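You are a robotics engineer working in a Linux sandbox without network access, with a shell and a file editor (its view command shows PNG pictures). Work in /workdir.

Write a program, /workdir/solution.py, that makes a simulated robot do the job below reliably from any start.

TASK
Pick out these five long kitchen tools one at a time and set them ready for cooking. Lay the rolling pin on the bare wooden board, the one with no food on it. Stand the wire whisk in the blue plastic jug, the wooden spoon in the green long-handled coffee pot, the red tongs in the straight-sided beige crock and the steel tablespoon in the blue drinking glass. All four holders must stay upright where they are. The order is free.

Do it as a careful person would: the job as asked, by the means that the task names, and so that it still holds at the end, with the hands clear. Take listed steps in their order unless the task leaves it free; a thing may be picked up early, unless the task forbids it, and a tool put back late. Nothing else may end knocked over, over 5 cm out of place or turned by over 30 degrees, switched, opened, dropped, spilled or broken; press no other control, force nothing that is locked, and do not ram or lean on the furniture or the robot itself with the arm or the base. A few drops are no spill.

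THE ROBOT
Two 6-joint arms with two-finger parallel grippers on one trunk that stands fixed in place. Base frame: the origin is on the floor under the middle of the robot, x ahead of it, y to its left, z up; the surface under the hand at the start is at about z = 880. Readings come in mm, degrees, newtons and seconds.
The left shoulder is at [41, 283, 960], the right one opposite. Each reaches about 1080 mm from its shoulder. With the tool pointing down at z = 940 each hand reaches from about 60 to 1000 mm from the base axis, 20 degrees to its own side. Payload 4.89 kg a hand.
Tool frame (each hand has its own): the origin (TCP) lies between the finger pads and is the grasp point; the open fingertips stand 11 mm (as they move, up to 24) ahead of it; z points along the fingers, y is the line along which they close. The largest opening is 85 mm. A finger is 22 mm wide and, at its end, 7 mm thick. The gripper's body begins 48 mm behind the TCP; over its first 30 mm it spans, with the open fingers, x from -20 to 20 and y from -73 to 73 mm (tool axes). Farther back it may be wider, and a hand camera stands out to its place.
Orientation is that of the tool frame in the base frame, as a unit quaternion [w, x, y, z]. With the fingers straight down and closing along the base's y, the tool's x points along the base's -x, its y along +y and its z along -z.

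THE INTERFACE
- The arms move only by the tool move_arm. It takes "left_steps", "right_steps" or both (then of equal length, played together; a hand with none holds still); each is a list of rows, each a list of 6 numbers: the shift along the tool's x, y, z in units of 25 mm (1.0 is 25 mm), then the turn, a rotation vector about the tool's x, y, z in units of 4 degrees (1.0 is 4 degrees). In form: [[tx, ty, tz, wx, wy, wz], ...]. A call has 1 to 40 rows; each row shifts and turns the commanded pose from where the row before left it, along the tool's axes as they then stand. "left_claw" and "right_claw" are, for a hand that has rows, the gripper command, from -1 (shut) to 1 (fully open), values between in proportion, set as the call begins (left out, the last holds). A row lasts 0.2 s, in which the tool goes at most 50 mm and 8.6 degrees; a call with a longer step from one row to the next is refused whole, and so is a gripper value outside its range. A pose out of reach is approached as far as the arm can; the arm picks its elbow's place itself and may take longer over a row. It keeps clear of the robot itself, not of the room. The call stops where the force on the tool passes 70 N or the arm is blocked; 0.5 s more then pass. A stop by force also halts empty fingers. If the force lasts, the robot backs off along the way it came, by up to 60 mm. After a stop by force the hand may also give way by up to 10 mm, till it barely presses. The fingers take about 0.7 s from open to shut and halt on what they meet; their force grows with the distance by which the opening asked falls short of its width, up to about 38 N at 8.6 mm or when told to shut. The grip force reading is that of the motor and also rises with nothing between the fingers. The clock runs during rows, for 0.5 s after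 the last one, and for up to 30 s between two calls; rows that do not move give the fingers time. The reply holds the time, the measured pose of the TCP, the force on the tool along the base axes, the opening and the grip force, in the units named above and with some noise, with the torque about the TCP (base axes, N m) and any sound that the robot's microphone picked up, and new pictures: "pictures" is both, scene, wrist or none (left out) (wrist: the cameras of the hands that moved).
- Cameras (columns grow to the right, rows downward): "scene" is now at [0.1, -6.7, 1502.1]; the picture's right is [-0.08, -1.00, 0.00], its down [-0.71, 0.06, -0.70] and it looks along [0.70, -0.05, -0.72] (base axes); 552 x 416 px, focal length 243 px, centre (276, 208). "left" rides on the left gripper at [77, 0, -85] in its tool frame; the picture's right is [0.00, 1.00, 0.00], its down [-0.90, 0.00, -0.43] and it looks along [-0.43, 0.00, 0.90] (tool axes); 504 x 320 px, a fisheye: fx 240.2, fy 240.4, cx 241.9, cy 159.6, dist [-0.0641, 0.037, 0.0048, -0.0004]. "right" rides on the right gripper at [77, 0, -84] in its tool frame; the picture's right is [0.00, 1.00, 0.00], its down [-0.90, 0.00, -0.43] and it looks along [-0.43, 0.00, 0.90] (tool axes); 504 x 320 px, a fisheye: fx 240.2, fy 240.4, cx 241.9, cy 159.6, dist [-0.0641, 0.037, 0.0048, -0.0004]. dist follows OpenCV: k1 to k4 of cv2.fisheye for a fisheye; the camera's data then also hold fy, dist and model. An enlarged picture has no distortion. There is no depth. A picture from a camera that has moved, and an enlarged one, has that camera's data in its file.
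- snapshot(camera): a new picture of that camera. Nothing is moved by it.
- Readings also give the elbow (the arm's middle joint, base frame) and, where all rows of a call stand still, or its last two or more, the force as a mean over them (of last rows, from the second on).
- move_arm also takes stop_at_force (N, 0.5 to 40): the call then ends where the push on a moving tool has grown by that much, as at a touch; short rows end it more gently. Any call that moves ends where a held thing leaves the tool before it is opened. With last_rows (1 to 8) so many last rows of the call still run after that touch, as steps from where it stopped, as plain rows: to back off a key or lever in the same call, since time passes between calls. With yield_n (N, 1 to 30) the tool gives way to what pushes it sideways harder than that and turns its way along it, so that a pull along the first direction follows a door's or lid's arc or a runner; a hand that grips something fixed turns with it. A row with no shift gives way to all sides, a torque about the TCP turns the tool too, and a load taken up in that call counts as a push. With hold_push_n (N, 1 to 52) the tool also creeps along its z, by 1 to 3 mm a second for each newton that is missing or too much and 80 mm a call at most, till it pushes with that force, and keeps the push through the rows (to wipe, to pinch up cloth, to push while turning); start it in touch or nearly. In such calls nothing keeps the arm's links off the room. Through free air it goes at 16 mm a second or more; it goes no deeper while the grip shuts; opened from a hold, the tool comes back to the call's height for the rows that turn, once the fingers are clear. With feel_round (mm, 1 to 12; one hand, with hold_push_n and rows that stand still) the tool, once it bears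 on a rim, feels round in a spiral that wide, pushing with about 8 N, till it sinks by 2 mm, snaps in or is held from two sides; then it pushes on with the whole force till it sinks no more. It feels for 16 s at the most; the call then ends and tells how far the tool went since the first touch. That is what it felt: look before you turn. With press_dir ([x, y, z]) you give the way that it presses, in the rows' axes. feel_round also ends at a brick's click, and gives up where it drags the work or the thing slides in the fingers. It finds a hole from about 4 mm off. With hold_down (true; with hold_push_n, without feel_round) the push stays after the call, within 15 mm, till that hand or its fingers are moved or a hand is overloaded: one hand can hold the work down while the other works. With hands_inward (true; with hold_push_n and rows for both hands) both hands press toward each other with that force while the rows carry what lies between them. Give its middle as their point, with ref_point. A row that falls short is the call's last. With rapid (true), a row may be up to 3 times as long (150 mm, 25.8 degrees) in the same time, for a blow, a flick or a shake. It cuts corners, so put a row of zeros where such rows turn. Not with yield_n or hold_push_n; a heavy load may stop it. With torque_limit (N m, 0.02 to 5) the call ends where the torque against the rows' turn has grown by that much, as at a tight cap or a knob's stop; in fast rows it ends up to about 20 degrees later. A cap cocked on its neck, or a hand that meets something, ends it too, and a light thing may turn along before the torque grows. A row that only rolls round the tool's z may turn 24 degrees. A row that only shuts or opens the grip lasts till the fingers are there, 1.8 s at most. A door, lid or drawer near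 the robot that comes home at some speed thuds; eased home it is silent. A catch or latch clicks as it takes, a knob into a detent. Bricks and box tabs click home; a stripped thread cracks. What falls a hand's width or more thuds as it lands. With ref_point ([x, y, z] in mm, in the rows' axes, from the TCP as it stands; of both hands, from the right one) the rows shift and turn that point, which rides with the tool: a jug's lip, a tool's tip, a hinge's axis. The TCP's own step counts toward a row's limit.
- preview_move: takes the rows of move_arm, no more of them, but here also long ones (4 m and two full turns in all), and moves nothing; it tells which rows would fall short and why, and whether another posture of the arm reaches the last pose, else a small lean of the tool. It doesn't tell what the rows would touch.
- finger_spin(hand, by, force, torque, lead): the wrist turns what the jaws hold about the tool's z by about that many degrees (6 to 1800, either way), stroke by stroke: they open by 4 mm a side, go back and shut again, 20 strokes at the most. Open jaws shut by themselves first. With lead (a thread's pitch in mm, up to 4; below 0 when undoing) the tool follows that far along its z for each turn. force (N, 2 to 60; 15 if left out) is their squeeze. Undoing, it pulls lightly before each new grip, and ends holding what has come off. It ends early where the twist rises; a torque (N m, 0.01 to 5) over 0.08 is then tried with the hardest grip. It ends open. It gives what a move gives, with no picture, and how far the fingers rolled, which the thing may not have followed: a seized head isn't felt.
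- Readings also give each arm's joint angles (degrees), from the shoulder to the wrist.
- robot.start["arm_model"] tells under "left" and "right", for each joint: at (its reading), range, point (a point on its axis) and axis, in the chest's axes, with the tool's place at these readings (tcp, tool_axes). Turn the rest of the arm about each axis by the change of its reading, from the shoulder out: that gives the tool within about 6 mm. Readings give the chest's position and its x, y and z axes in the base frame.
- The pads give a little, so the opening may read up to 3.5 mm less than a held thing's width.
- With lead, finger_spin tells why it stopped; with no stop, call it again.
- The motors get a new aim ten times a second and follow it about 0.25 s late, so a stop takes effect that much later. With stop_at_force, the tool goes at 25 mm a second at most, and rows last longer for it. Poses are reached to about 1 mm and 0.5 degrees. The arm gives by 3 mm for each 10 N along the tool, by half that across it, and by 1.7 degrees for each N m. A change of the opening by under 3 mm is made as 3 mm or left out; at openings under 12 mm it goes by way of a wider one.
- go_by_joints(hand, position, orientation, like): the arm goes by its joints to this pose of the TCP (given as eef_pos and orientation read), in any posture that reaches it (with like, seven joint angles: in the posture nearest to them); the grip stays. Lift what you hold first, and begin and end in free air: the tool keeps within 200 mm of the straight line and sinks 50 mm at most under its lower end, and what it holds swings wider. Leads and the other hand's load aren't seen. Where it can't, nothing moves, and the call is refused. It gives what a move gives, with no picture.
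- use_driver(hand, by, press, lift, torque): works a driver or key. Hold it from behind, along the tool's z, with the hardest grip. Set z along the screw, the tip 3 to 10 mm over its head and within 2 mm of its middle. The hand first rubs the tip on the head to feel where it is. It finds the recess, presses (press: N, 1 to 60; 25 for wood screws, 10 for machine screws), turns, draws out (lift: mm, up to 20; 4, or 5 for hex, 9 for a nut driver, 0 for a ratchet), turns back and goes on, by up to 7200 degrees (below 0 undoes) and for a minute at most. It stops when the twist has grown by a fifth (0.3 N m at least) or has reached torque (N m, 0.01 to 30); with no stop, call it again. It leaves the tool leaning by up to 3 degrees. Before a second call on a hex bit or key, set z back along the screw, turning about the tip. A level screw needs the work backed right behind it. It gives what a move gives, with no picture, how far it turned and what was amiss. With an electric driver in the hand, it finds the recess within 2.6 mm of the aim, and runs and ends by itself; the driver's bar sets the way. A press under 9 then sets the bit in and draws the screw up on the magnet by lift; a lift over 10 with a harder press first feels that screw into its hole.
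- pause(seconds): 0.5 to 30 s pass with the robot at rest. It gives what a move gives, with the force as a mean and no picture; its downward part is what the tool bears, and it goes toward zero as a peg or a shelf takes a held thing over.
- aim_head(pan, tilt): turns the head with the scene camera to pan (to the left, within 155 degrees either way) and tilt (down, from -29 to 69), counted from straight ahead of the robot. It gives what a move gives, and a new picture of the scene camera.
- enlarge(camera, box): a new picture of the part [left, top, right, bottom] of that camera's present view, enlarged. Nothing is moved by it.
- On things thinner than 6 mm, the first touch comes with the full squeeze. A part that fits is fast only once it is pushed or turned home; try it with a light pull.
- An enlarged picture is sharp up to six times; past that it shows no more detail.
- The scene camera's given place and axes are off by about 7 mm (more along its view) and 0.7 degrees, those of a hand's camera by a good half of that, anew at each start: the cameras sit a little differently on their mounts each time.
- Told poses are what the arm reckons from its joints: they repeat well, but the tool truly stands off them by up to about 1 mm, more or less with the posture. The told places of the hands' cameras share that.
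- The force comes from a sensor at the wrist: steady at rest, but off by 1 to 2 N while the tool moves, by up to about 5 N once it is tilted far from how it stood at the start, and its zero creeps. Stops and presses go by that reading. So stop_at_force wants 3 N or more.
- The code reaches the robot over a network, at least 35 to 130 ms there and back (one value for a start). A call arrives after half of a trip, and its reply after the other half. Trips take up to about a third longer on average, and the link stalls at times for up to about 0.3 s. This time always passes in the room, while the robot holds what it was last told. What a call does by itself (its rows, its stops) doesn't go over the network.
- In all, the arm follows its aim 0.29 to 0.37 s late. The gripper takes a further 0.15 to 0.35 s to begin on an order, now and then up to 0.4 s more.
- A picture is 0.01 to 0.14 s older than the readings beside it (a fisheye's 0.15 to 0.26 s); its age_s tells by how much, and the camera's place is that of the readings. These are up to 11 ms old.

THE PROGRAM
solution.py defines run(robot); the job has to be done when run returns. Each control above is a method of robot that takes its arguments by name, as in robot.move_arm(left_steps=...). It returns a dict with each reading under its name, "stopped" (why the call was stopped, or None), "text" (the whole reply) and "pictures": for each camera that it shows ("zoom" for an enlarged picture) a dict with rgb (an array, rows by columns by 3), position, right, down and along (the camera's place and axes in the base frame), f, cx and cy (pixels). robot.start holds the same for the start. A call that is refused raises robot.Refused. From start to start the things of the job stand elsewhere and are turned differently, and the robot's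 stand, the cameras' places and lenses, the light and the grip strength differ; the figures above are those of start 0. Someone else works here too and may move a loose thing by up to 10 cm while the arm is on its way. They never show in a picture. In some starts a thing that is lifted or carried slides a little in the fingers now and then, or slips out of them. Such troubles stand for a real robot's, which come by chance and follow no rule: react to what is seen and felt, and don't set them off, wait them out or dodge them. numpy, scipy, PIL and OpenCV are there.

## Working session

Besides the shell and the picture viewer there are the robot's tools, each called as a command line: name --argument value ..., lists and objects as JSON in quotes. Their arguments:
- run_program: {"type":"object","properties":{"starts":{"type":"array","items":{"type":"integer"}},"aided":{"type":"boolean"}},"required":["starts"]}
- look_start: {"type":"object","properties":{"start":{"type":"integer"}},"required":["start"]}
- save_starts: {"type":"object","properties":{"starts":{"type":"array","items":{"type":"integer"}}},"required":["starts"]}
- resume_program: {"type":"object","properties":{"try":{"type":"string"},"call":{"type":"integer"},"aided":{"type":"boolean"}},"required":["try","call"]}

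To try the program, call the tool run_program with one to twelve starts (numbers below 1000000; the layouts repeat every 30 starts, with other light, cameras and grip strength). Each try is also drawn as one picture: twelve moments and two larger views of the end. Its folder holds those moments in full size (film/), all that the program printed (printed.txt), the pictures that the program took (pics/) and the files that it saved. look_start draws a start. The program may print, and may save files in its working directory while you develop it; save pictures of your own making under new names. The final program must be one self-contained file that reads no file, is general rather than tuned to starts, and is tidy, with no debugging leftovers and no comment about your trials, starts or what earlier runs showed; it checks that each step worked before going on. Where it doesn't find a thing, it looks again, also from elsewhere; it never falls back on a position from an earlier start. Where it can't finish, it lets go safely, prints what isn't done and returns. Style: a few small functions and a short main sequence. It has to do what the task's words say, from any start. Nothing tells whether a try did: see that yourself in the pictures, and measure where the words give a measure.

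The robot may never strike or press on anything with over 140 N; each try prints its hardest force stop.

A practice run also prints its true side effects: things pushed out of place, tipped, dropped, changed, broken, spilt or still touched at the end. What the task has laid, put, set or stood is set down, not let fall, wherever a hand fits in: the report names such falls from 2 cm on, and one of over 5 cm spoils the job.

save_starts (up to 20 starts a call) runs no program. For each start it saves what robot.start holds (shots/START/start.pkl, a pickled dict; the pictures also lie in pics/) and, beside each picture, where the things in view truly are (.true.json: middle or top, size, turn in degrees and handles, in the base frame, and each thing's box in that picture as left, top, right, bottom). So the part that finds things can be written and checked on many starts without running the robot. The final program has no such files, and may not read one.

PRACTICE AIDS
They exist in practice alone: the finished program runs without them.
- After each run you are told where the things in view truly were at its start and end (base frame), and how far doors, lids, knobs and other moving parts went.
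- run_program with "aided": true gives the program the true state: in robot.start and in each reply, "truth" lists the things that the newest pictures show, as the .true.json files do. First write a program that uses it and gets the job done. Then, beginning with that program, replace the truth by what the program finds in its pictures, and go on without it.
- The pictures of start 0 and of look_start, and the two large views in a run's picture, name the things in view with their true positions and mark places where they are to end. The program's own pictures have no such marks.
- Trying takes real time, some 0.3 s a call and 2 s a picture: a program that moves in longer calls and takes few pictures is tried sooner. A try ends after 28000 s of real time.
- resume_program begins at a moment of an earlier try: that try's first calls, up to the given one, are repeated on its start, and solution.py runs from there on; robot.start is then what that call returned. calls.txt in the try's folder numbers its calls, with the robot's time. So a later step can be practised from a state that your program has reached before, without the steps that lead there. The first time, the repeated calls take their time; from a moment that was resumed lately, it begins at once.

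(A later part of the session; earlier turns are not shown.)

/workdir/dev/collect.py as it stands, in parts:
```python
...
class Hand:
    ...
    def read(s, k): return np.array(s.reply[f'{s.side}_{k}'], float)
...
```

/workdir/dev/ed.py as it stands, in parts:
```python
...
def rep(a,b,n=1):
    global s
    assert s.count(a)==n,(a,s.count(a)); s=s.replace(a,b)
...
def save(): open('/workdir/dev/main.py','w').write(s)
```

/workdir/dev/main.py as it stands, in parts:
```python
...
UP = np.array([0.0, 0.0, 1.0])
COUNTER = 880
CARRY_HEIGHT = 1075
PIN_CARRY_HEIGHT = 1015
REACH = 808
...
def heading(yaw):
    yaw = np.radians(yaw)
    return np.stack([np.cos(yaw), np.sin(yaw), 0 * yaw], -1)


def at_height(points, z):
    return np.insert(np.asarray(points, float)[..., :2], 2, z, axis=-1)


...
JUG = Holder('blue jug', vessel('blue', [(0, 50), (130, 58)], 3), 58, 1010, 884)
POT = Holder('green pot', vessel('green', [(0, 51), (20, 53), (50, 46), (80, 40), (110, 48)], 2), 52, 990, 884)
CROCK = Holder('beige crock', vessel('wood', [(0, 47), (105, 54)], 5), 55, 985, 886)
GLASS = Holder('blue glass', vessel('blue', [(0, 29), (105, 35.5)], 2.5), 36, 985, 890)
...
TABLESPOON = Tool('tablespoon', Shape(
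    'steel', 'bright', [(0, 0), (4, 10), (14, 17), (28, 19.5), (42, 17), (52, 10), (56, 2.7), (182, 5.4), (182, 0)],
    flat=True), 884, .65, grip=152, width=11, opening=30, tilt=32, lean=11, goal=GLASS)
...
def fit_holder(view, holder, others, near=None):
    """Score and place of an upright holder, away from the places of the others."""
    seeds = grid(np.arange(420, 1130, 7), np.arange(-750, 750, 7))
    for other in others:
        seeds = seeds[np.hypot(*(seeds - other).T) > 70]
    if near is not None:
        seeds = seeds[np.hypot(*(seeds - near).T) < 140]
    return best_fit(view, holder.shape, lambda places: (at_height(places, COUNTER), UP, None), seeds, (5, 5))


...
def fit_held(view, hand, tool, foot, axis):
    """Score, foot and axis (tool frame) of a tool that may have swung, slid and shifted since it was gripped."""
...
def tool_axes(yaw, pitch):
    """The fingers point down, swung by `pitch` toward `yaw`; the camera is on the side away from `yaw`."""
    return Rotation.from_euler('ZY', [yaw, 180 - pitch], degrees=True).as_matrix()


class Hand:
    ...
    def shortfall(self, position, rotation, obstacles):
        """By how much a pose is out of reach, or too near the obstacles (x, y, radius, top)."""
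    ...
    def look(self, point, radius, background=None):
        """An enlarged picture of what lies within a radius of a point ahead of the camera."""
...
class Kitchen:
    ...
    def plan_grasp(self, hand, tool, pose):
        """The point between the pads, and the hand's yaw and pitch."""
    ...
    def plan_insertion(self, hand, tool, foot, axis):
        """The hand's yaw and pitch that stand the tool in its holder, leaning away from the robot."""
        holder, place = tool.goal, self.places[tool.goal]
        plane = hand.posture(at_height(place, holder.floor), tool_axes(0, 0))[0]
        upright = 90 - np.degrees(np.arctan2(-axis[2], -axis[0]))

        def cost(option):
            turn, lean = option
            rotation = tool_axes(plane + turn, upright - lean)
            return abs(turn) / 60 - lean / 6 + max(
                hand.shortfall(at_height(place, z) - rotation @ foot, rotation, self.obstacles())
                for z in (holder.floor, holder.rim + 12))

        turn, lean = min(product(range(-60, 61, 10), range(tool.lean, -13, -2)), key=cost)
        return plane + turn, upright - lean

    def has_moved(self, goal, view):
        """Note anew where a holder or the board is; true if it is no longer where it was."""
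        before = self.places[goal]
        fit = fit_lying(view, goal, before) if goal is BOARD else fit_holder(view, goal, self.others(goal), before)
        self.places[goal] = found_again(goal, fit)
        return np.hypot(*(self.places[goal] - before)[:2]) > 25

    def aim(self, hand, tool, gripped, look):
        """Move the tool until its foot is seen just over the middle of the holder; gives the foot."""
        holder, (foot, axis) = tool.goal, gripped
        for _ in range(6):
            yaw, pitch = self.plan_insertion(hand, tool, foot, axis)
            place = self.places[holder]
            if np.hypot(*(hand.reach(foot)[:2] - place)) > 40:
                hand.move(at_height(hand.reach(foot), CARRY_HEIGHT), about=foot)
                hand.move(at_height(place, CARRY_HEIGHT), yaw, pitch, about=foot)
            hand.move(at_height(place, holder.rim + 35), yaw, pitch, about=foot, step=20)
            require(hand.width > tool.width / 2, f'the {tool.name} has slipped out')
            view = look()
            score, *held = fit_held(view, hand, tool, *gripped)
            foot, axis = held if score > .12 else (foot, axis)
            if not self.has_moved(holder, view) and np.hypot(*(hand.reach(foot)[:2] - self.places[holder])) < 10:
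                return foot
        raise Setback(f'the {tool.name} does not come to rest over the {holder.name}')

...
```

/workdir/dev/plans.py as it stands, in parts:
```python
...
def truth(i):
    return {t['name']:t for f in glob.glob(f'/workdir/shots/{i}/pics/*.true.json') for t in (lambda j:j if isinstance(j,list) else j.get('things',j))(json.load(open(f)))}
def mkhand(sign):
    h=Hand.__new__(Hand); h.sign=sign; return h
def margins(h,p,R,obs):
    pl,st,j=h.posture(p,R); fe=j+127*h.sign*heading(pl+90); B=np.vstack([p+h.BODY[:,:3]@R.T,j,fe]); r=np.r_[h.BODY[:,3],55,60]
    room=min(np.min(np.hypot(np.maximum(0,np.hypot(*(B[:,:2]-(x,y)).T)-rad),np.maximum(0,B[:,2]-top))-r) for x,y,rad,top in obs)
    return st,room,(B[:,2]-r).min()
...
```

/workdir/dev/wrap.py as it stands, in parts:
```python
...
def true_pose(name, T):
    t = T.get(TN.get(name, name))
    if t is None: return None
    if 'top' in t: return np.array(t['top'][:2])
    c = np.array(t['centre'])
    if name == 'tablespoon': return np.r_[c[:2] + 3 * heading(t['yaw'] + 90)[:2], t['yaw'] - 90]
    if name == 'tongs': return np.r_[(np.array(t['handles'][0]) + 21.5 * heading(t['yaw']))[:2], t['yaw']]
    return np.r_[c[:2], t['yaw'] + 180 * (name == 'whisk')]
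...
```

```bash
cd /workdir; cat dev/mk.sh; cat dev/wrap.py; cat dev/plans.py; cat dev/ed.py; cat dev/summ.py; ls; ls tries 2>/dev/null | tail -30
```

```text
#!/bin/sh
# dev build: program + logging wrapper;  "mk.sh final" = program alone
cd /workdir; if [ "$1" = final ]; then cp dev/main.py solution.py; else cat dev/main.py dev/wrap.py > solution.py; fi; python3 -c "import solution"


# ================= development wrapper (not part of the final program)
import pickle, sys, time
LOG, TR, OUT = [], {}, []
TN = {'bare board': 'bread board', 'blue jug': 'jug', 'green pot': 'rakweh', 'beige crock': 'laban crock', 'blue glass': 'tumbler'}
NOW = {}
def say(*a, loud=False):
    s = f'{NOW.get("t", 0):6.1f} #{NOW.get("n", 0)} ' + ' '.join(str(np.round(x, 1)) if isinstance(x, np.ndarray) else f'{x:.2f}' if isinstance(x, float) else str(x) for x in a)
    OUT.append(s)
    if loud: print(s)
class Proxy:
    def __init__(s, robot): s.r = robot; s.Refused = robot.Refused; s.start = robot.start; s.note(robot.start)
    def note(s, r):
        NOW['t'] = r.get('time', NOW.get('t', 0)); NOW['r'] = r
        for t in r.get('truth') or []: TR[t['name']] = t
        return r
    def move_arm(s, **k):
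        NOW['n'] = NOW.get('n', 0) + 1; r = s.note(s.r.move_arm(**k))
        if r['stopped']: say('stop', r['stopped'][:110], loud='as was asked' not in r['stopped'])
        return r
    def enlarge(s, camera, box):
        NOW['n'] = NOW.get('n', 0) + 1; r = s.note(s.r.enlarge(camera=camera, box=box)); p = r['pictures']['zoom']; L = s.start['pictures'][camera]
        v, u = np.indices(p['rgb'].shape[:2]); x, y = (u - p['cx']) / p['f'], (v - p['cy']) / p['f']; q = np.hypot(x, y) + 1e-9; th = np.arctan(q)
        k = th * (1 + sum(d * th ** (2 * i + 2) for i, d in enumerate(L['dist']))) / q
        U, V = L['cx'] + L['f'] * k * x, L['cy'] + L['f'] * k * y
        p['rgb'] = p['rgb'] * ((U >= 0) & (U < 504) & (V >= 0) & (V < 320))[..., None]
        return r
_look = Hand.look
HANDS = {}
def look(self, point, radius, background=None):
    HANDS[self.side] = self
    v = _look(self, point, radius, background); f = sys._getframe(1)
    while f.f_code.co_name == '<listcomp>': f = f.f_back
    tool = f.f_locals.get('tool', PIN if f.f_code.co_name == 'lay' else None)
    v.entry = dict(kind=f.f_code.co_name, name=tool and tool.name, side=self.side, p=self.position, R=self.rotation, cal=self.camera_error, n=NOW['n'], all=dict(TR), fits=[], bg=background and background.entry['n'],
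                   hands={k: (h.position, h.rotation, h.width) for k, h in HANDS.items()})
    LOG.append(v.entry); return v
Hand.look = look
def true_pose(name, T):
    t = T.get(TN.get(name, name))
    if t is None: return None
    if 'top' in t: return np.array(t['top'][:2])
    c = np.array(t['centre'])
    if name == 'tablespoon': return np.r_[c[:2] + 3 * heading(t['yaw'] + 90)[:2], t['yaw'] - 90]
    if name == 'tongs': return np.r_[(np.array(t['handles'][0]) + 21.5 * heading(t['yaw']))[:2], t['yaw']]
    return np.r_[c[:2], t['yaw'] + 180 * (name == 'whisk')]
def error(name, q, T):
    tp = true_pose(name, T)
    if tp is None or q is None: return None
    e = q - tp
    if len(e) == 3:
        e[2] = wrap(e[2], 180 if name in ('bare board', 'rolling pin') else 360); e[:2] = e[:2] @ heading(tp[2])[:2], e[:2] @ heading(tp[2] + 90)[:2]
    return e
def patch(fn):
    old = globals()[fn]
    def new(view, thing, *a):
        s, q = old(view, thing, *a); e = error(thing.name, q, TR) if fn != 'fit_standing' else q
        view.entry['fits'].append(dict(fn=fn, name=thing.name, s=s, q=q, e=e, args=a))
        if view.entry['kind'] != 'survey' or s > .25: say(view.entry['kind'], view.entry['side'], view.entry['n'], fn, thing.name, s, e if e is not None else q)
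        return s, q
    globals()[fn] = new
for fn in ('fit_lying', 'fit_holder', 'fit_standing'): patch(fn)
_held = fit_held
def fit_held(view, hand, tool, foot, axis):
    s, f, a = _held(view, hand, tool, foot, axis); t = TR.get(tool.name); e = None
    if t: e = ((np.array(t.get('handles', [t['centre']])[0]) - hand.position) @ hand.rotation - f); e = np.array([e @ a, e @ np.cross(a, [0, 1, 0]), e[1]])
    view.entry['fits'].append(dict(fn='fit_held', name=tool.name, s=s, q=(f, a), e=e, args=(hand.side, foot, axis)))
    say('held', view.entry['n'], tool.name, s, 'foot change', f - foot, 'true mark (along, off, side)', e)
    return s, f, a
fit_held, _fit_held = fit_held, None
_grip = Hand.grip
def grip(self, opening):
    _grip(self, opening); say('grip', self.side, opening, self.width, self.position, np.array(self.angles))
Hand.grip = grip
_run = run
def run(robot):
    t0 = time.process_time()
    try: _run(Proxy(robot))
    finally:
        say('cpu', time.process_time() - t0, {k: h.camera_error.round(1).tolist() for k, h in HANDS.items()})
        pickle.dump(LOG, open('log.pkl', 'wb')); open('dev.txt', 'w').write('\n'.join(OUT) + '\n')
import sys,json; sys.path.insert(0,'/workdir/dev')
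from lib import *
def truth(i):
    return {t['name']:t for f in glob.glob(f'/workdir/shots/{i}/pics/*.true.json') for t in (lambda j:j if isinstance(j,list) else j.get('things',j))(json.load(open(f)))}
def mkhand(sign):
    h=Hand.__new__(Hand); h.sign=sign; return h
def margins(h,p,R,obs):
    pl,st,j=h.posture(p,R); fe=j+127*h.sign*heading(pl+90); B=np.vstack([p+h.BODY[:,:3]@R.T,j,fe]); r=np.r_[h.BODY[:,3],55,60]
    room=min(np.min(np.hypot(np.maximum(0,np.hypot(*(B[:,:2]-(x,y)).T)-rad),np.maximum(0,B[:,2]-top))-r) for x,y,rad,top in obs)
    return st,room,(B[:,2]-r).min()
if __name__=='__main__':
  for tool in [THING[n] for n in sys.argv[1].split(',')]:
    print('==',tool.name)
    for i in range(30):
        T=truth(i); k=Kitchen.__new__(Kitchen); k.released={}
        k.places={H:true_pose(H.name,T) for H in (JUG,POT,CROCK,GLASS) if true_pose(H.name,T) is not None}
        for t in (TABLESPOON,TONGS,WHISK):
            if t is tool: break
            k.released[t]=15
        if tool.goal not in k.places or tool.name not in T: continue
        pose=true_pose(tool.name,T); h=mkhand(1 if pose[1]+k.places[tool.goal][1]>0 else -1)
        pt,yaw,pitch=k.plan_grasp(h,tool,pose); R=tool_axes(yaw,pitch); p=pt-15*R[:,2]+(10 if tool is TABLESPOON else 0)*UP
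        obs=[o for o in k.obstacles() if o[2]<500]; g=margins(h,p,R,obs); foot,axis=np.array([pt-tool.grip*heading(yaw)-p,heading(yaw)])@R
        y2,p2=k.plan_insertion(h,tool,foot,axis); R2=tool_axes(y2,p2); lean=np.degrees(np.arcsin((R2@axis)@heading(y2)))
        m=[margins(h,at_height(k.places[tool.goal],z)-R2@foot,R2,obs) for z in (tool.goal.floor,tool.goal.rim)]
        if len(sys.argv)>2 or g[0]>800 or g[1]<10 or pitch>-tool.tilt+1 or lean<tool.lean-1 or m[0][1]<15 or m[0][2]<965:
            print(f'{i:2d} grasp skew {wrap(yaw-pose[2]):3.0f} pitch {pitch} stretch {g[0]:.0f} room {g[1]:.0f} | insert yaw {y2:3.0f} pitch {p2:.0f} lean {lean:3.0f} stretch {m[0][0]:.0f}/{m[1][0]:.0f} room {m[0][1]:.0f} lowest {m[0][2]:.0f}')
s=open('/workdir/dev/main.py').read()
def rep(a,b,n=1):
    global s
    assert s.count(a)==n,(a,s.count(a)); s=s.replace(a,b)
def between(a,b,new):
    global s
    i=s.index(a); j=s.index(b,i) if b else len(s); s=s[:i]+new+s[j:]
def save(): open('/workdir/dev/main.py','w').write(s)
"""Summary of logged fits: python3 dev/stat.py FROM [TO]"""
import sys,glob,pickle,numpy as np,collections,os
os.chdir('/workdir'); a=int(sys.argv[1]); b=int(sys.argv[2]) if len(sys.argv)>2 else 999
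S=collections.defaultdict(list)
for run in sorted(glob.glob('runs/*')):
    if not(a<=int(run[5:8])<=b and os.path.exists(run+'/log.pkl')): continue
    L=pickle.load(open(run+'/log.pkl','rb')); g=0; prev=None; G=collections.defaultdict(list)
    for l in L:
        g+=l['kind']!=prev; prev=l['kind']
        for f in l['fits']:
            f['tag']=f"{run[14:]}#{l['n']}"
            if l['kind']=='survey': G[g,f['name']].append(f)
            else: S[f['name'],l['kind'],f['fn'][4:]].append(f)
    for (g,n),fs in G.items():
        S[n,'survey','best'].append(max(fs,key=lambda f:f['s']))
        S[n,'survey','false']+=[f for f in fs if f['e'] is not None and abs(f['e'][:2]).max()>60]
for k in sorted(S):
    fs=sorted(S[k],key=lambda f:f['s'])
    if not fs: continue
    if k[2]=='false': print(f'{"":34s} false max',' '.join('%.2f(%s)'%(f['s'],f['tag']) for f in fs[-2:])); continue
    E=[f for f in fs if f['e'] is not None and k[2]!='standing']; out=f'{k[0]:13s}{k[1]:7s}{k[2]:9s}{len(fs):4d} min {fs[0]["s"]:.2f}({fs[0]["tag"]}) med {fs[len(fs)//2]["s"]:.2f}'
    if E:
        X=np.array([f['e'] for f in E]); m=np.median(X,0); D=abs(X-m); out+=f' err {m.round(0)} +-{D.max(0).round(0)} ({E[D.max(1).argmax()]["tag"]})'
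    print(out)
dev
pics
runs
shots
solution.py
start0
view
```

```bash
cd /workdir; sed -n 280,402p dev/main.py; ls runs | tail -30
```

```text
    crossings = holder.radius * lean[:, None] * heading(way)[:, :2]
    return best_fit(view, shape, frames, np.c_[-.8 * crossings, crossings, roll], (4, 4, 3, 3, 12))


# ---------------------------------------------------------------- moving

def tool_axes(yaw, pitch):
    """The fingers point down, swung by `pitch` toward `yaw`; the camera is on the side away from `yaw`."""
    return Rotation.from_euler('ZY', [yaw, 180 - pitch], degrees=True).as_matrix()


class Hand:
    # Balls round the gripper, its camera and the wrist: middle in the tool frame, and radius.
    BODY = np.array([[0, 48, -55, 22], [0, -48, -55, 22], [0, 0, -90, 40], [0, 0, -135, 42],
                     [0, 0, -185, 42], [0, 0, -242, 55], [77, 0, -92, 32]])

    def __init__(self, robot, side, sign):
        self.robot, self.side, self.sign, self.reply = robot, side, sign, robot.start
        self.lens = robot.start['pictures'][side]
        self.camera_axes = np.array([self.lens[k] for k in ('right', 'down', 'along')]) @ self.rotation
        self.camera_place = (self.lens['position'] - self.position) @ self.rotation
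        self.camera_error = np.zeros(3)
        self.taken_from = None

    @property
    def position(self):
        return np.array(self.reply[self.side + '_eef_pos'], float)

    @property
    def rotation(self):
        return Rotation.from_quat(np.roll(self.reply[self.side + '_orientation'], -1)).as_matrix()

    @property
    def width(self):
        return self.reply[self.side + '_grip_width']

    @property
    def angles(self):
        across, fingers = self.rotation.T[1:]
        plane = self.posture(self.position, self.rotation)[0]
        yaw = plane + wrap(np.degrees(np.arctan2(-across[0], across[1])) - plane)
        return yaw, np.degrees(np.arctan2(fingers @ heading(yaw), -fingers[2]))

    def reach(self, point):
        """Where a point of the tool frame is in the base frame."""
        return self.position + self.rotation @ point

    def posture(self, position, rotation):
        """Yaw of the arm's plane, stretch of the arm and the place of its first wrist joint."""
        shoulder = np.array([60, 420 * self.sign, 960])
        wrist = position - 242 * rotation[:, 2] - shoulder
        plane = np.degrees(np.arctan2(wrist[1], wrist[0]) + self.sign * np.arcsin(min(1, 134 / np.hypot(*wrist[:2]))))
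        joint = wrist - 100 * unit(np.cross(rotation[:, 2], heading(plane + 90)))
        return plane, np.hypot(joint @ heading(plane), joint[2]), shoulder + joint

    def shortfall(self, position, rotation, obstacles):
        """By how much a pose is out of reach, or too near the obstacles (x, y, radius, top)."""
        plane, stretch, joint = self.posture(position, rotation)
        forearm_end = joint + 127 * self.sign * heading(plane + 90)
        balls = np.vstack([position + self.BODY[:, :3] @ rotation.T, joint, forearm_end])
        room = min(np.min(np.hypot(np.maximum(0, np.hypot(*(balls[:, :2] - (x, y)).T) - radius),
                                   np.maximum(0, balls[:, 2] - top)) - np.r_[self.BODY[:, 3], 55, 60])
                   for x, y, radius, top in obstacles)
        return max(0, 8 - room, stretch - REACH)

    def within_reach(self, position, rotation):
        while (posture := self.posture(position, rotation))[1] > REACH:
            position = position - 3 * heading(posture[0])
        return position

    def move(self, target, yaw=None, pitch=None, about=np.zeros(3), step=35, opening=None, touch=None):
        """Bring the point `about` of the tool frame to the target; true if a touch ended the move."""
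        position, rotation = self.position, self.rotation
        start = np.r_[position + rotation @ about, self.angles]
        end = np.r_[target, start[3] if yaw is None else yaw, start[4] if pitch is None else pitch]
        shift, turn = np.linalg.norm((end - start)[:3]), np.linalg.norm((end - start)[3:])
        count = int(max((shift + np.radians(turn) * np.linalg.norm(about)) / step, turn / 6)) + 1
        rows = []
        for pose in np.linspace(start, end, count + 1)[1:]:
            next_rotation = tool_axes(*pose[3:])
            next_position = self.within_reach(pose[:3] - next_rotation @ about, next_rotation)
            swing = Rotation.from_matrix(rotation.T @ next_rotation).as_rotvec(degrees=True)
            rows.append([*((next_position - position) @ rotation / 25), *(swing / 4)])
            position, rotation = next_position, next_rotation
        return self.play(rows + [[0] * 6] * 2, opening, touch)

    def play(self, rows, opening=None, touch=None):
        options = {} if touch is None else {'stop_at_force': touch}
        if opening is not None:
            options[self.side + '_claw'] = min(1, opening / 42.5 - 1)
        for first in range(0, len(rows), 40):
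            try:
                self.reply = self.robot.move_arm(**{self.side + '_steps': rows[first:first + 40]}, **options)
            except self.robot.Refused as refusal:
                raise Setback(refusal) from refusal
            if self.reply['stopped'] and touch is None:
                raise Setback(self.reply['stopped'])
            if self.reply['stopped']:
                return True
        return False

    def grip(self, opening):
        self.play([[0] * 6] * 4, opening)

    def park(self, y=480):
        self.move([430, self.sign * y, 1370], 0, 16, opening=85, step=45)

    def look(self, point, radius, background=None):
        """An enlarged picture of what lies within a radius of a point ahead of the camera."""
        ray = self.camera_axes @ ((point - self.position) @ self.rotation - self.camera_place)
        height, focal, column = len(self.lens['rgb']), self.lens['f'], round(self.lens['cx'])
        half = round(min(height / 2, focal * np.arctan(radius / np.linalg.norm(ray))))
        row = round(np.clip(self.lens['cy'] + focal * np.arctan2(ray[1], ray[2]), half, height - half))
        reply = self.robot.enlarge(camera=self.side, box=[column - half, row - half, column + half, row + half])
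        return View(reply['pictures']['zoom'], self.rotation @ self.camera_error, background)

    def calibrate(self):
        """Find out where the camera truly sits from how it sees the open fingers."""
        def frames(errors):
            return self.position + ((11, 0, 0) - errors) @ self.rotation.T, self.rotation[:, 2], self.rotation[:, 1]

        span = np.arange(-10, 11, 1.5)
        view = self.look(self.position, 75)
014_start70
014_start73
014_start76
014_start78
014_start79
014_start86
014_start89
015_start42
016_start108
016_start114
016_start91
016_start92
017_start100
017_start104
017_start106
017_start109
017_start111
017_start116
017_start117
017_start119
017_start96
017_start98
018_start120
018_start123
018_start125
018_start128
018_start132
018_start133
018_start136
018_start147
```

```bash
cd /workdir; head -50 runs/018_start132/dev.txt; cat dev/lib.py; export OMP_NUM_THREADS=1; python3 dev/plans.py tablespoon all
```

```text
  17.1 #12 survey left 6 fit_holder blue jug 0.71 [ 3.8 -1.8]
  17.1 #12 survey left 8 fit_holder blue jug 0.64 [ 4.2 -2. ]
  17.1 #12 survey left 6 fit_holder green pot 0.40 [ 2.5 -3.2]
  17.1 #12 survey left 8 fit_holder green pot 0.42 [ 4.1 -0.6]
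  17.1 #12 survey left 6 fit_holder beige crock 0.40 [ 2.5 -2.9]
  17.1 #12 survey left 8 fit_holder beige crock 0.29 [126.3 814.4]
  17.1 #12 survey right 10 fit_holder beige crock 0.65 [-4.4  3.6]
  17.1 #12 survey right 12 fit_holder beige crock 0.64 [-4.1  1. ]
  17.1 #12 survey left 6 fit_holder blue glass 0.53 [ 7.2 -4.3]
  17.1 #12 survey right 10 fit_holder blue glass 0.40 [-3.4  1.8]
  17.1 #12 survey left 6 fit_lying tablespoon 0.83 [ 1.5 -2.3  1. ]
  17.1 #12 survey left 8 fit_lying tablespoon 0.57 [ 134.5  304.6 -172.1]
  17.1 #12 survey right 10 fit_lying tablespoon 0.87 [-2.7  2.8  0.4]
  17.1 #12 survey right 12 fit_lying tablespoon 0.84 [-3.6  1.4 -0.6]
  26.8 #15 hover right 15 fit_lying tablespoon 0.76 [-3.9  0.2  0.1]
  34.0 #18 stop stopped in row 10 (right hand): the force on the tool changed by as much as was asked; the commanded pose now 
  37.1 #20 grip right 0 10.80 [ 694.  -175.1  906.6] [  0.2 -24. ]
  53.1 #26 grip left 85 85.30 [ 680.3  237.3 1299.8] [-24.6  39.1]
  58.2 #31 held 31 tablespoon 0.57 foot change [-0.8 -0.  -5.3] true mark (along, off, side) [95.6 -1.  -0.1]
  58.2 #31 aim left 31 fit_holder blue glass 0.52 [ 5.  -4.5]
  60.9 #33 held 33 tablespoon 0.51 foot change [-2.9 -0.  -3.2] true mark (along, off, side) [94.5 -1.2 -0.4]
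  60.9 #33 aim left 33 fit_holder blue glass 0.54 [ 4.9 -4.5]
  63.0 #35 held 35 tablespoon 0.68 foot change [-2.2 -0.  -6.2] true mark (along, off, side) [93.5 -1.1 -1. ]
  63.0 #35 aim left 35 fit_holder blue glass 0.51 [ 4.9 -4.6]
  65.1 #37 held 37 tablespoon 0.45 foot change [-2.7 -0.  -3.7] true mark (along, off, side) [94.8 -2.  -0.5]
  65.1 #37 aim left 37 fit_holder blue glass 0.53 [ 4.9 -4.5]
  75.8 #40 stop stopped in row 15 (right hand): the arm was blocked (forearm on something outside); the commanded pose is now 
  75.8 #41 stand left 41 fit_holder blue glass 0.32 [ 4.8 -3.3]
  78.0 #42 grip right 30 30.50 [ 962.9   77.6 1061.3] [ 0.4 81.1]
  83.2 #46 stand left 46 fit_standing tablespoon 0.63 [ 12.5  -6.5 -26.5  -9.1 -22.7]
 104.2 #58 survey left 52 fit_holder blue jug 0.71 [ 4.2 -2.6]
 104.2 #58 survey left 54 fit_holder blue jug 0.63 [ 5.  -2.3]
 104.2 #58 survey left 52 fit_holder green pot 0.37 [ 2.7 -3.8]
 104.2 #58 survey left 54 fit_holder green pot 0.41 [ 2.9 -0.9]
 104.2 #58 survey left 52 fit_holder beige crock 0.37 [ 4.  -3.5]
 104.2 #58 survey left 54 fit_holder beige crock 0.29 [124.6 813.8]
 104.2 #58 survey right 56 fit_holder beige crock 0.64 [-3.1  3.3]
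 104.2 #58 survey right 58 fit_holder beige crock 0.64 [-4.3  0.9]
 104.2 #58 survey left 52 fit_lying tongs 0.49 [-6.3  2.4 -0.9]
 104.2 #58 survey right 56 fit_lying tongs 0.60 [ 7.5 -2.6  1.2]
 117.4 #61 hover right 61 fit_lying tongs 0.55 [5.6 1.4 0.4]
 125.8 #64 stop stopped in row 16 (right hand): the force on the tool changed by as much as was asked; the commanded pose now 
 129.0 #66 grip right 0 4.10 [669.2 -25.2 914.7] [183.2 -33.9]
 148.6 #72 grip left 85 85.30 [ 587.4   99.7 1300.1] [-47.2  39. ]
 153.5 #77 held 77 tongs 0.44 foot change [ 4.8 -0.  -7.3] true mark (along, off, side) [109.8  -2.9 -15.7]
 153.5 #77 aim left 77 fit_holder beige crock 0.53 [ 1.7 -3.5]
 155.4 #79 held 79 tongs 0.46 foot change [ 5.  -0.  -6.7] true mark (along, off, side) [110.3  -3.1 -15.9]
 155.4 #79 aim left 79 fit_holder beige crock 0.56 [ 1.9 -3.9]
 165.5 #82 stop stopped in row 12 (right hand): the force on the tool changed by as much as was asked; the commanded pose now 
 165.5 #83 stand left 83 fit_holder beige crock 0.40 [ 2.9 -3.6]
import sys,os,glob,pickle,time,numpy as np,cv2
sys.path.insert(0,'/workdir/dev'); os.chdir('/workdir')
import main; from main import *
from pics import load; from mont import montage
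from types import SimpleNamespace as NS
cv2.setNumThreads(1)
_w=open('dev/wrap.py').read(); TN = {'bare board': 'bread board', 'blue jug': 'jug', 'green pot': 'rakweh', 'beige crock': 'laban crock', 'blue glass': 'tumbler'}
exec(_w[_w.index('def true_pose'):_w.index('def patch')])
THING={t.name:t for t in (TABLESPOON,TONGS,PIN,WHISK,WOODEN_SPOON,BOARD,JUG,POT,CROCK,GLASS)}
def data(run):
    run=run if '/' in run else glob.glob(f'runs/{run}*')[0]
    L=pickle.load(open(f'{run}/log.pkl','rb')); [l.setdefault('n',i) for i,l in enumerate(L)]; Z=sorted(glob.glob(f'{run}/pics/*_zoom.png'),key=lambda f:int(f.split('/')[-1].split('_')[0]))
    N={l['n']:l for l in L}
    for l in L: l['bgl']=N.get(l.get('bg'))
    for l,f in zip(L,Z): l['f']=f; l['run']=run; l['tag']=run[5:].replace('start','')+'/'+f[-12:-9]
    return L[:len(Z)]
def view(l,mask=True):
    p=load(l['f'])
    if mask:
        L=load(l['run']+f"/pics/000_{l['side']}")
        v, u = np.indices(p['rgb'].shape[:2]); x, y = (u - p['cx']) / p['f'], (v - p['cy']) / p['f']; q = np.hypot(x, y) + 1e-9; th = np.arctan(q)
        k = th * (1 + sum(d * th ** (2 * i + 2) for i, d in enumerate(L['dist']))) / q
        U, V = L['cx'] + L['f'] * k * x, L['cy'] + L['f'] * k * y
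        p['rgb'] = p['rgb'] * ((U >= 0) & (U < 504) & (V >= 0) & (V < 320))[..., None]
    v=View(p,l['R']@l['cal'],l.get('bgl') and view(l['bgl'])); v.raw=p['rgb']; return v
_bf=main.best_fit; LAST={}
def bf(view,shape,frames,*a,**k):
    s,q=_bf(view,shape,frames,*a,**k); LAST.update(shape=shape,frame=None if q is None else frames(q[None])); return s,q
main.best_fit=bf
def hand_of(l,side): p,R,w=l['hands'][side]; return NS(position=p,rotation=R,width=w)
def redo(l,v,f):
    t=THING[f['name']]
    if f['fn']=='fit_held': return main.fit_held(v,hand_of(l,f['args'][0]),t,*f['args'][1:])
    return getattr(main,f['fn'])(v,t,*f['args'])
def draw(im,v,col=None):
    if LAST['frame'] is None: return
    shape=LAST['shape']; o,a,b=LAST['frame']; k=im.shape[1]/v.rgb.shape[1]
    b=b if shape.flat else unit(np.cross(v.eye-o,a)); o,a,b=np.broadcast_arrays(o,a,b); F=np.stack([a,b,np.cross(a,b)],-1)
    s,e=v.pixels(shape.starts,o,F)[0],v.pixels(shape.ends,o,F)[0]; al=(e-s).conj()/(abs(e-s)+1e-3); x=-(sample(v.edges[1.2],(s+e)/2)*al**2).real
    for m,y in zip((s+e)/2*k,x):
        if abs(m)<1e4: cv2.circle(im,(int(m.real),int(m.imag)),1,col or ((0,255,0) if y>.4 else (0,255,255) if y>0 else (0,0,255)),-1)
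def show(ls,cols=3,size=504,only=None,out='view/a.png'):
    ims=[]
    for l in ls:
        v=view(l); im=cv2.resize(np.ascontiguousarray(v.raw[...,::-1]),(size,size),interpolation=cv2.INTER_CUBIC if size>504 else cv2.INTER_AREA); txt=l['tag']
        for f in l['fits']:
            if only is not None and f['name'] not in only and f['fn'] not in only: continue
            s=redo(l,v,f)[0]; draw(im,v); txt+=' %s %.2f'%(f['name'].split()[-1][:5],s)
        cv2.putText(im,txt,(4,16),0,.5,(255,0,255),2); ims.append(im)
    cv2.imwrite(out,montage(ims,cols))
== tablespoon
 0 grasp skew   0 pitch -32 stretch 653 room 29 | insert yaw  20 pitch 51 lean   7 stretch 774/799 room 76 lowest 1018
 1 grasp skew   0 pitch -32 stretch 670 room 46 | insert yaw  19 pitch 59 lean  -1 stretch 779/801 room 51 lowest 999
 2 grasp skew  -6 pitch -32 stretch 310 room 210 | insert yaw  16 pitch 49 lean   9 stretch 777/804 room 75 lowest 1022
 3 grasp skew   0 pitch -32 stretch 668 room 14 | insert yaw  14 pitch 47 lean  11 stretch 694/725 room 73 lowest 1026
 4 grasp skew   0 pitch -26 stretch 595 room 16 | insert yaw  18 pitch 53 lean  11 stretch 679/707 room 65 lowest 1012
 5 grasp skew   0 pitch -32 stretch 211 room 236 | insert yaw  20 pitch 47 lean  11 stretch 766/794 room 73 lowest 1026
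 6 grasp skew   0 pitch -32 stretch 229 room 261 | insert yaw  23 pitch 51 lean   7 stretch 778/804 room 76 lowest 1018
 7 grasp skew   0 pitch -26 stretch 607 room 16 | insert yaw  17 pitch 53 lean  11 stretch 705/732 room 65 lowest 1012
 8 grasp skew   0 pitch -32 stretch 308 room 240 | insert yaw  17 pitch 51 lean   7 stretch 775/801 room 76 lowest 1018
 9 grasp skew   0 pitch -26 stretch 653 room 16 | insert yaw  19 pitch 53 lean  11 stretch 770/795 room 65 lowest 1012
10 grasp skew   0 pitch -26 stretch 668 room 16 | insert yaw  21 pitch 53 lean  11 stretch 752/777 room 65 lowest 1012
11 grasp skew   0 pitch -26 stretch 642 room 16 | insert yaw  15 pitch 53 lean  11 stretch 724/750 room 65 lowest 1012
12 grasp skew   0 pitch -26 stretch 713 room 16 | insert yaw  11 pitch 69 lean  -5 stretch 790/805 room 18 lowest 975
13 grasp skew   0 pitch -26 stretch 607 room 16 | insert yaw  17 pitch 53 lean  11 stretch 699/726 room 65 lowest 1012
14 grasp skew   0 pitch -32 stretch 312 room 226 | insert yaw  18 pitch 47 lean  11 stretch 724/754 room 73 lowest 1026
15 grasp skew   0 pitch -26 stretch 700 room 16 | insert yaw  18 pitch 53 lean  11 stretch 779/804 room 65 lowest 1012
16 grasp skew   0 pitch -32 stretch 613 room 98 | insert yaw  19 pitch 55 lean   3 stretch 779/802 room 64 lowest 1009
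17 grasp skew   0 pitch -26 stretch 653 room 16 | insert yaw  20 pitch 53 lean  11 stretch 776/800 room 65 lowest 1012
18 grasp skew   0 pitch -32 stretch 265 room 147 | insert yaw  20 pitch 47 lean  11 stretch 686/717 room 73 lowest 1026
19 grasp skew   0 pitch -30 stretch 728 room 16 | insert yaw  22 pitch 57 lean   3 stretch 779/802 room 63 lowest 1004
20 grasp skew   0 pitch -26 stretch 653 room 16 | insert yaw  16 pitch 53 lean  11 stretch 725/751 room 65 lowest 1012
21 grasp skew   0 pitch -32 stretch 221 room 249 | insert yaw  20 pitch 47 lean  11 stretch 772/800 room 73 lowest 1026
22 grasp skew   0 pitch -26 stretch 595 room 16 | insert yaw  15 pitch 53 lean  11 stretch 674/702 room 65 lowest 1012
23 grasp skew   0 pitch -26 stretch 700 room 16 | insert yaw  16 pitch 53 lean  11 stretch 736/761 room 65 lowest 1012
24 grasp skew   0 pitch -32 stretch 456 room 179 | insert yaw  15 pitch 47 lean  11 stretch 704/735 room 73 lowest 1026
25 grasp skew   0 pitch -26 stretch 653 room 16 | insert yaw  22 pitch 53 lean  11 stretch 740/765 room 65 lowest 1012
26 grasp skew   0 pitch -26 stretch 595 room 16 | insert yaw  18 pitch 53 lean  11 stretch 692/720 room 65 lowest 1012
27 grasp skew   0 pitch -32 stretch 622 room 46 | insert yaw  16 pitch 47 lean  11 stretch 752/780 room 73 lowest 1026
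28 grasp skew   0 pitch -26 stretch 713 room 16 | insert yaw  20 pitch 53 lean  11 stretch 771/796 room 65 lowest 1012
29 grasp skew   0 pitch -32 stretch 269 room 216 | insert yaw  16 pitch 47 lean  11 stretch 713/743 room 73 lowest 1026
```

```bash
cd /workdir; ls runs/018_start132; sed -n 24,44p runs/018_start132/calls.txt | cut -c1-400; grep -h "stop" runs/01[4-8]*/dev.txt | grep -v "as was asked" | cut -c1-200 | sed 's/^ *[0-9.]* #[0-9]* //' | sort | uniq -c | sort -rn | head -20
```

```text
calls.txt
dev.txt
film
film.png
log.pkl
pics
printed.txt
solution.py
24 49.0 s move_arm
25 51.6 s move_arm
26 53.1 s move_arm
27 53.2 s enlarge
28 54.6 s move_arm
29 56.3 s move_arm
30 58.2 s move_arm
31 58.3 s enlarge
32 60.9 s move_arm
33 60.9 s enlarge
34 63.0 s move_arm
35 63.0 s enlarge
36 65.1 s move_arm
37 65.1 s enlarge
38 67.0 s move_arm
39 72.3 s move_arm
40 75.8 s move_arm
41 75.9 s enlarge
42 78.0 s move_arm
43 80.0 s move_arm
44 81.5 s move_arm
      2 stop stopped in row 4 (right hand): the held thing left the tool; the commanded pose is now the measured one
      1 stop stopped in row 7 (left hand): the held thing left the tool; the commanded pose is now the measured one
      1 stop stopped in row 6 (right hand): the held thing left the tool; the commanded pose is now the measured one
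      1 stop stopped in row 6 (left hand): the held thing left the tool; the commanded pose is now the measured one
      1 stop stopped in row 5 (right hand): the held thing left the tool; the commanded pose is now the measured one
      1 stop stopped in row 4 (left hand): the held thing left the tool; the commanded pose is now the measured one
      1 stop stopped in row 15 (right hand): the arm was blocked (forearm on something outside); the commanded pose is now 
```

```bash
cd /workdir; export OMP_NUM_THREADS=1; cp dev/main.py dev/main_v4.py; cat > /tmp/e1.py <<'EOF'
exec(open('/workdir/dev/ed.py').read())
rep('''        upright = 90 - np.degrees(np.arctan2(-axis[2], -axis[0]))

''','''        upright = 90 - np.degrees(np.arctan2(-axis[2], -axis[0]))
        obstacles = [*self.obstacles(), (*place, 1000, CLUTTER_TOP)]

''')
rep('''hand.shortfall(at_height(place, z) - rotation @ foot, rotation, self.obstacles())
                for z in (holder.floor, holder.rim + 12))

        turn, lean = min(product(range(-60, 61, 10), range(tool.lean, -13, -2)), key=cost)''',
'''hand.shortfall(at_height(place, z) - rotation @ foot, rotation, obstacles)
                for z in (holder.floor, holder.rim + 12))

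        turn, lean = min(product(range(-60, 61, 5), range(tool.lean, -13, -2)), key=cost)''')
rep('''COUNTER = 880
''','''COUNTER = 880
CLUTTER_TOP = 955
''')
rep('''            view = look()
            score, *held = fit_held(view, hand, tool, *gripped)
            foot, axis = held if score > .12 else (foot, axis)
            if not self.has_moved(holder, view) and np.hypot(*(hand.reach(foot)[:2] - self.places[holder])) < 10:
                return foot
''','''            view, expected = look(), hand.reach(foot)[:2] - place
            score, *held = fit_held(view, hand, tool, *gripped)
            foot, axis = held if score > .12 else (foot, axis)
            moved = self.has_moved(holder, view)
            if not moved and np.hypot(*(hand.reach(foot)[:2] - self.places[holder] - expected)) < 10:
                return foot
''')
rep("np.arange(420, 1130, 7)","np.arange(385, 1130, 7)")
save()
EOF
python3 /tmp/e1.py; cat > /tmp/p12.py <<'EOF'
import sys; sys.path.insert(0,'/workdir/dev')
from plans import *
for reach in (808,812):
  main.REACH=reach
  for i in (12,1):
    tool=TABLESPOON;T=truth(i); k=Kitchen.__new__(Kitchen); k.released={}
    k.places={H:true_pose(H.name,T) for H in (JUG,POT,CROCK,GLASS)}
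    pose=true_pose(tool.name,T); h=mkhand(-1); g0=k.places[GLASS].copy()
    pt,yaw,pitch=k.plan_grasp(h,tool,pose)
    for dp in (0,2):
      R=tool_axes(yaw,pitch+dp); p=pt-15*R[:,2]+10*UP
      foot,axis=np.array([pt-tool.grip*heading(yaw)-p,heading(yaw)])@R
      for dg in (0,7):
        for df in ((0,0,0),(-3,0,-6),(3,0,6)):
            k.places[GLASS]=g0+(dg,0); f=foot+df; obs=k.obstacles()
            y2,p2=k.plan_insertion(h,tool,f,axis); R2=tool_axes(y2,p2); lean=np.degrees(np.arcsin((R2@axis)@heading(y2)))
            m=[margins(h,at_height(k.places[tool.goal],z)-R2@f,R2,obs) for z in (tool.goal.floor,tool.goal.rim+12)]
            print(reach,i,pitch+dp,dg,df,f'yaw {y2:3.0f} pitch {p2:.0f} lean {lean:3.0f} stretch {m[0][0]:.0f}/{m[1][0]:.0f} room {m[0][1]:.0f} lowest {m[0][2]:.0f}')
EOF
python3 /tmp/p12.py
```

```text
808 12 -26 0 (0, 0, 0) yaw  11 pitch 69 lean  -5 stretch 790/808 room 18 lowest 975
808 12 -26 0 (-3, 0, -6) yaw  11 pitch 71 lean  -7 stretch 789/805 room 9 lowest 964
808 12 -26 0 (3, 0, 6) yaw  26 pitch 65 lean  -1 stretch 786/807 room 20 lowest 990
808 12 -26 7 (0, 0, 0) yaw  10 pitch 71 lean  -7 stretch 791/807 room 10 lowest 969
808 12 -26 7 (-3, 0, -6) yaw  10 pitch 71 lean  -7 stretch 795/811 room 6 lowest 964
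808 12 -26 7 (3, 0, 6) yaw  20 pitch 67 lean  -3 stretch 787/807 room 12 lowest 985
808 12 -24 0 (0, 0, 0) yaw  11 pitch 71 lean  -5 stretch 790/806 room 12 lowest 970
808 12 -24 0 (-3, 0, -6) yaw  11 pitch 71 lean  -5 stretch 794/810 room 7 lowest 965
808 12 -24 0 (3, 0, 6) yaw  21 pitch 67 lean  -1 stretch 786/806 room 13 lowest 986
808 12 -24 7 (0, 0, 0) yaw  10 pitch 73 lean  -7 stretch 791/806 room 5 lowest 959
808 12 -24 7 (-3, 0, -6) yaw  30 pitch 67 lean  -1 stretch 797/816 room 0 lowest 976
808 12 -24 7 (3, 0, 6) yaw  10 pitch 73 lean  -7 stretch 787/803 room 9 lowest 964Traceback (most recent call last):
  File "/tmp/p12.py", line 9, in <module>
    pt,yaw,pitch=k.plan_grasp(h,tool,pose)
                 ~~~~~~~~~~~~^^^^^^^^^^^^^
  File "/workdir/dev/main.py", line 522, in plan_grasp
    return point, *min(product(yaws, range(-tool.tilt, 1, 2)), key=cost)
                   ~~~^^^^^^^^^^^^^^^^^^^^^^^^^^^^^^^^^^^^^^^^^^^^^^^^^^
  File "/workdir/dev/main.py", line 519, in cost
    + max(hand.shortfall(position + lift * UP, rotation, self.obstacles()) for lift in (0, 20)))
      ~~~^^^^^^^^^^^^^^^^^^^^^^^^^^^^^^^^^^^^^^^^^^^^^^^^^^^^^^^^^^^^^^^^^^^^^^^^^^^^^^^^^^^^^^
  File "/workdir/dev/main.py", line 519, in <genexpr>
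    + max(hand.shortfall(position + lift * UP, rotation, self.obstacles()) for lift in (0, 20)))
                                                         ~~~~~~~~~~~~~~^^
  File "/workdir/dev/main.py", line 497, in obstacles
    cylinders = [(*place, holder.radius, holder.rim) for holder, place in self.places.items() if holder is not BOARD]
                 ^^^^^^^^^^^^^^^^^^^^^^^^^^^^^^^^^^^
TypeError: Value after * must be an iterable, not NoneType
```

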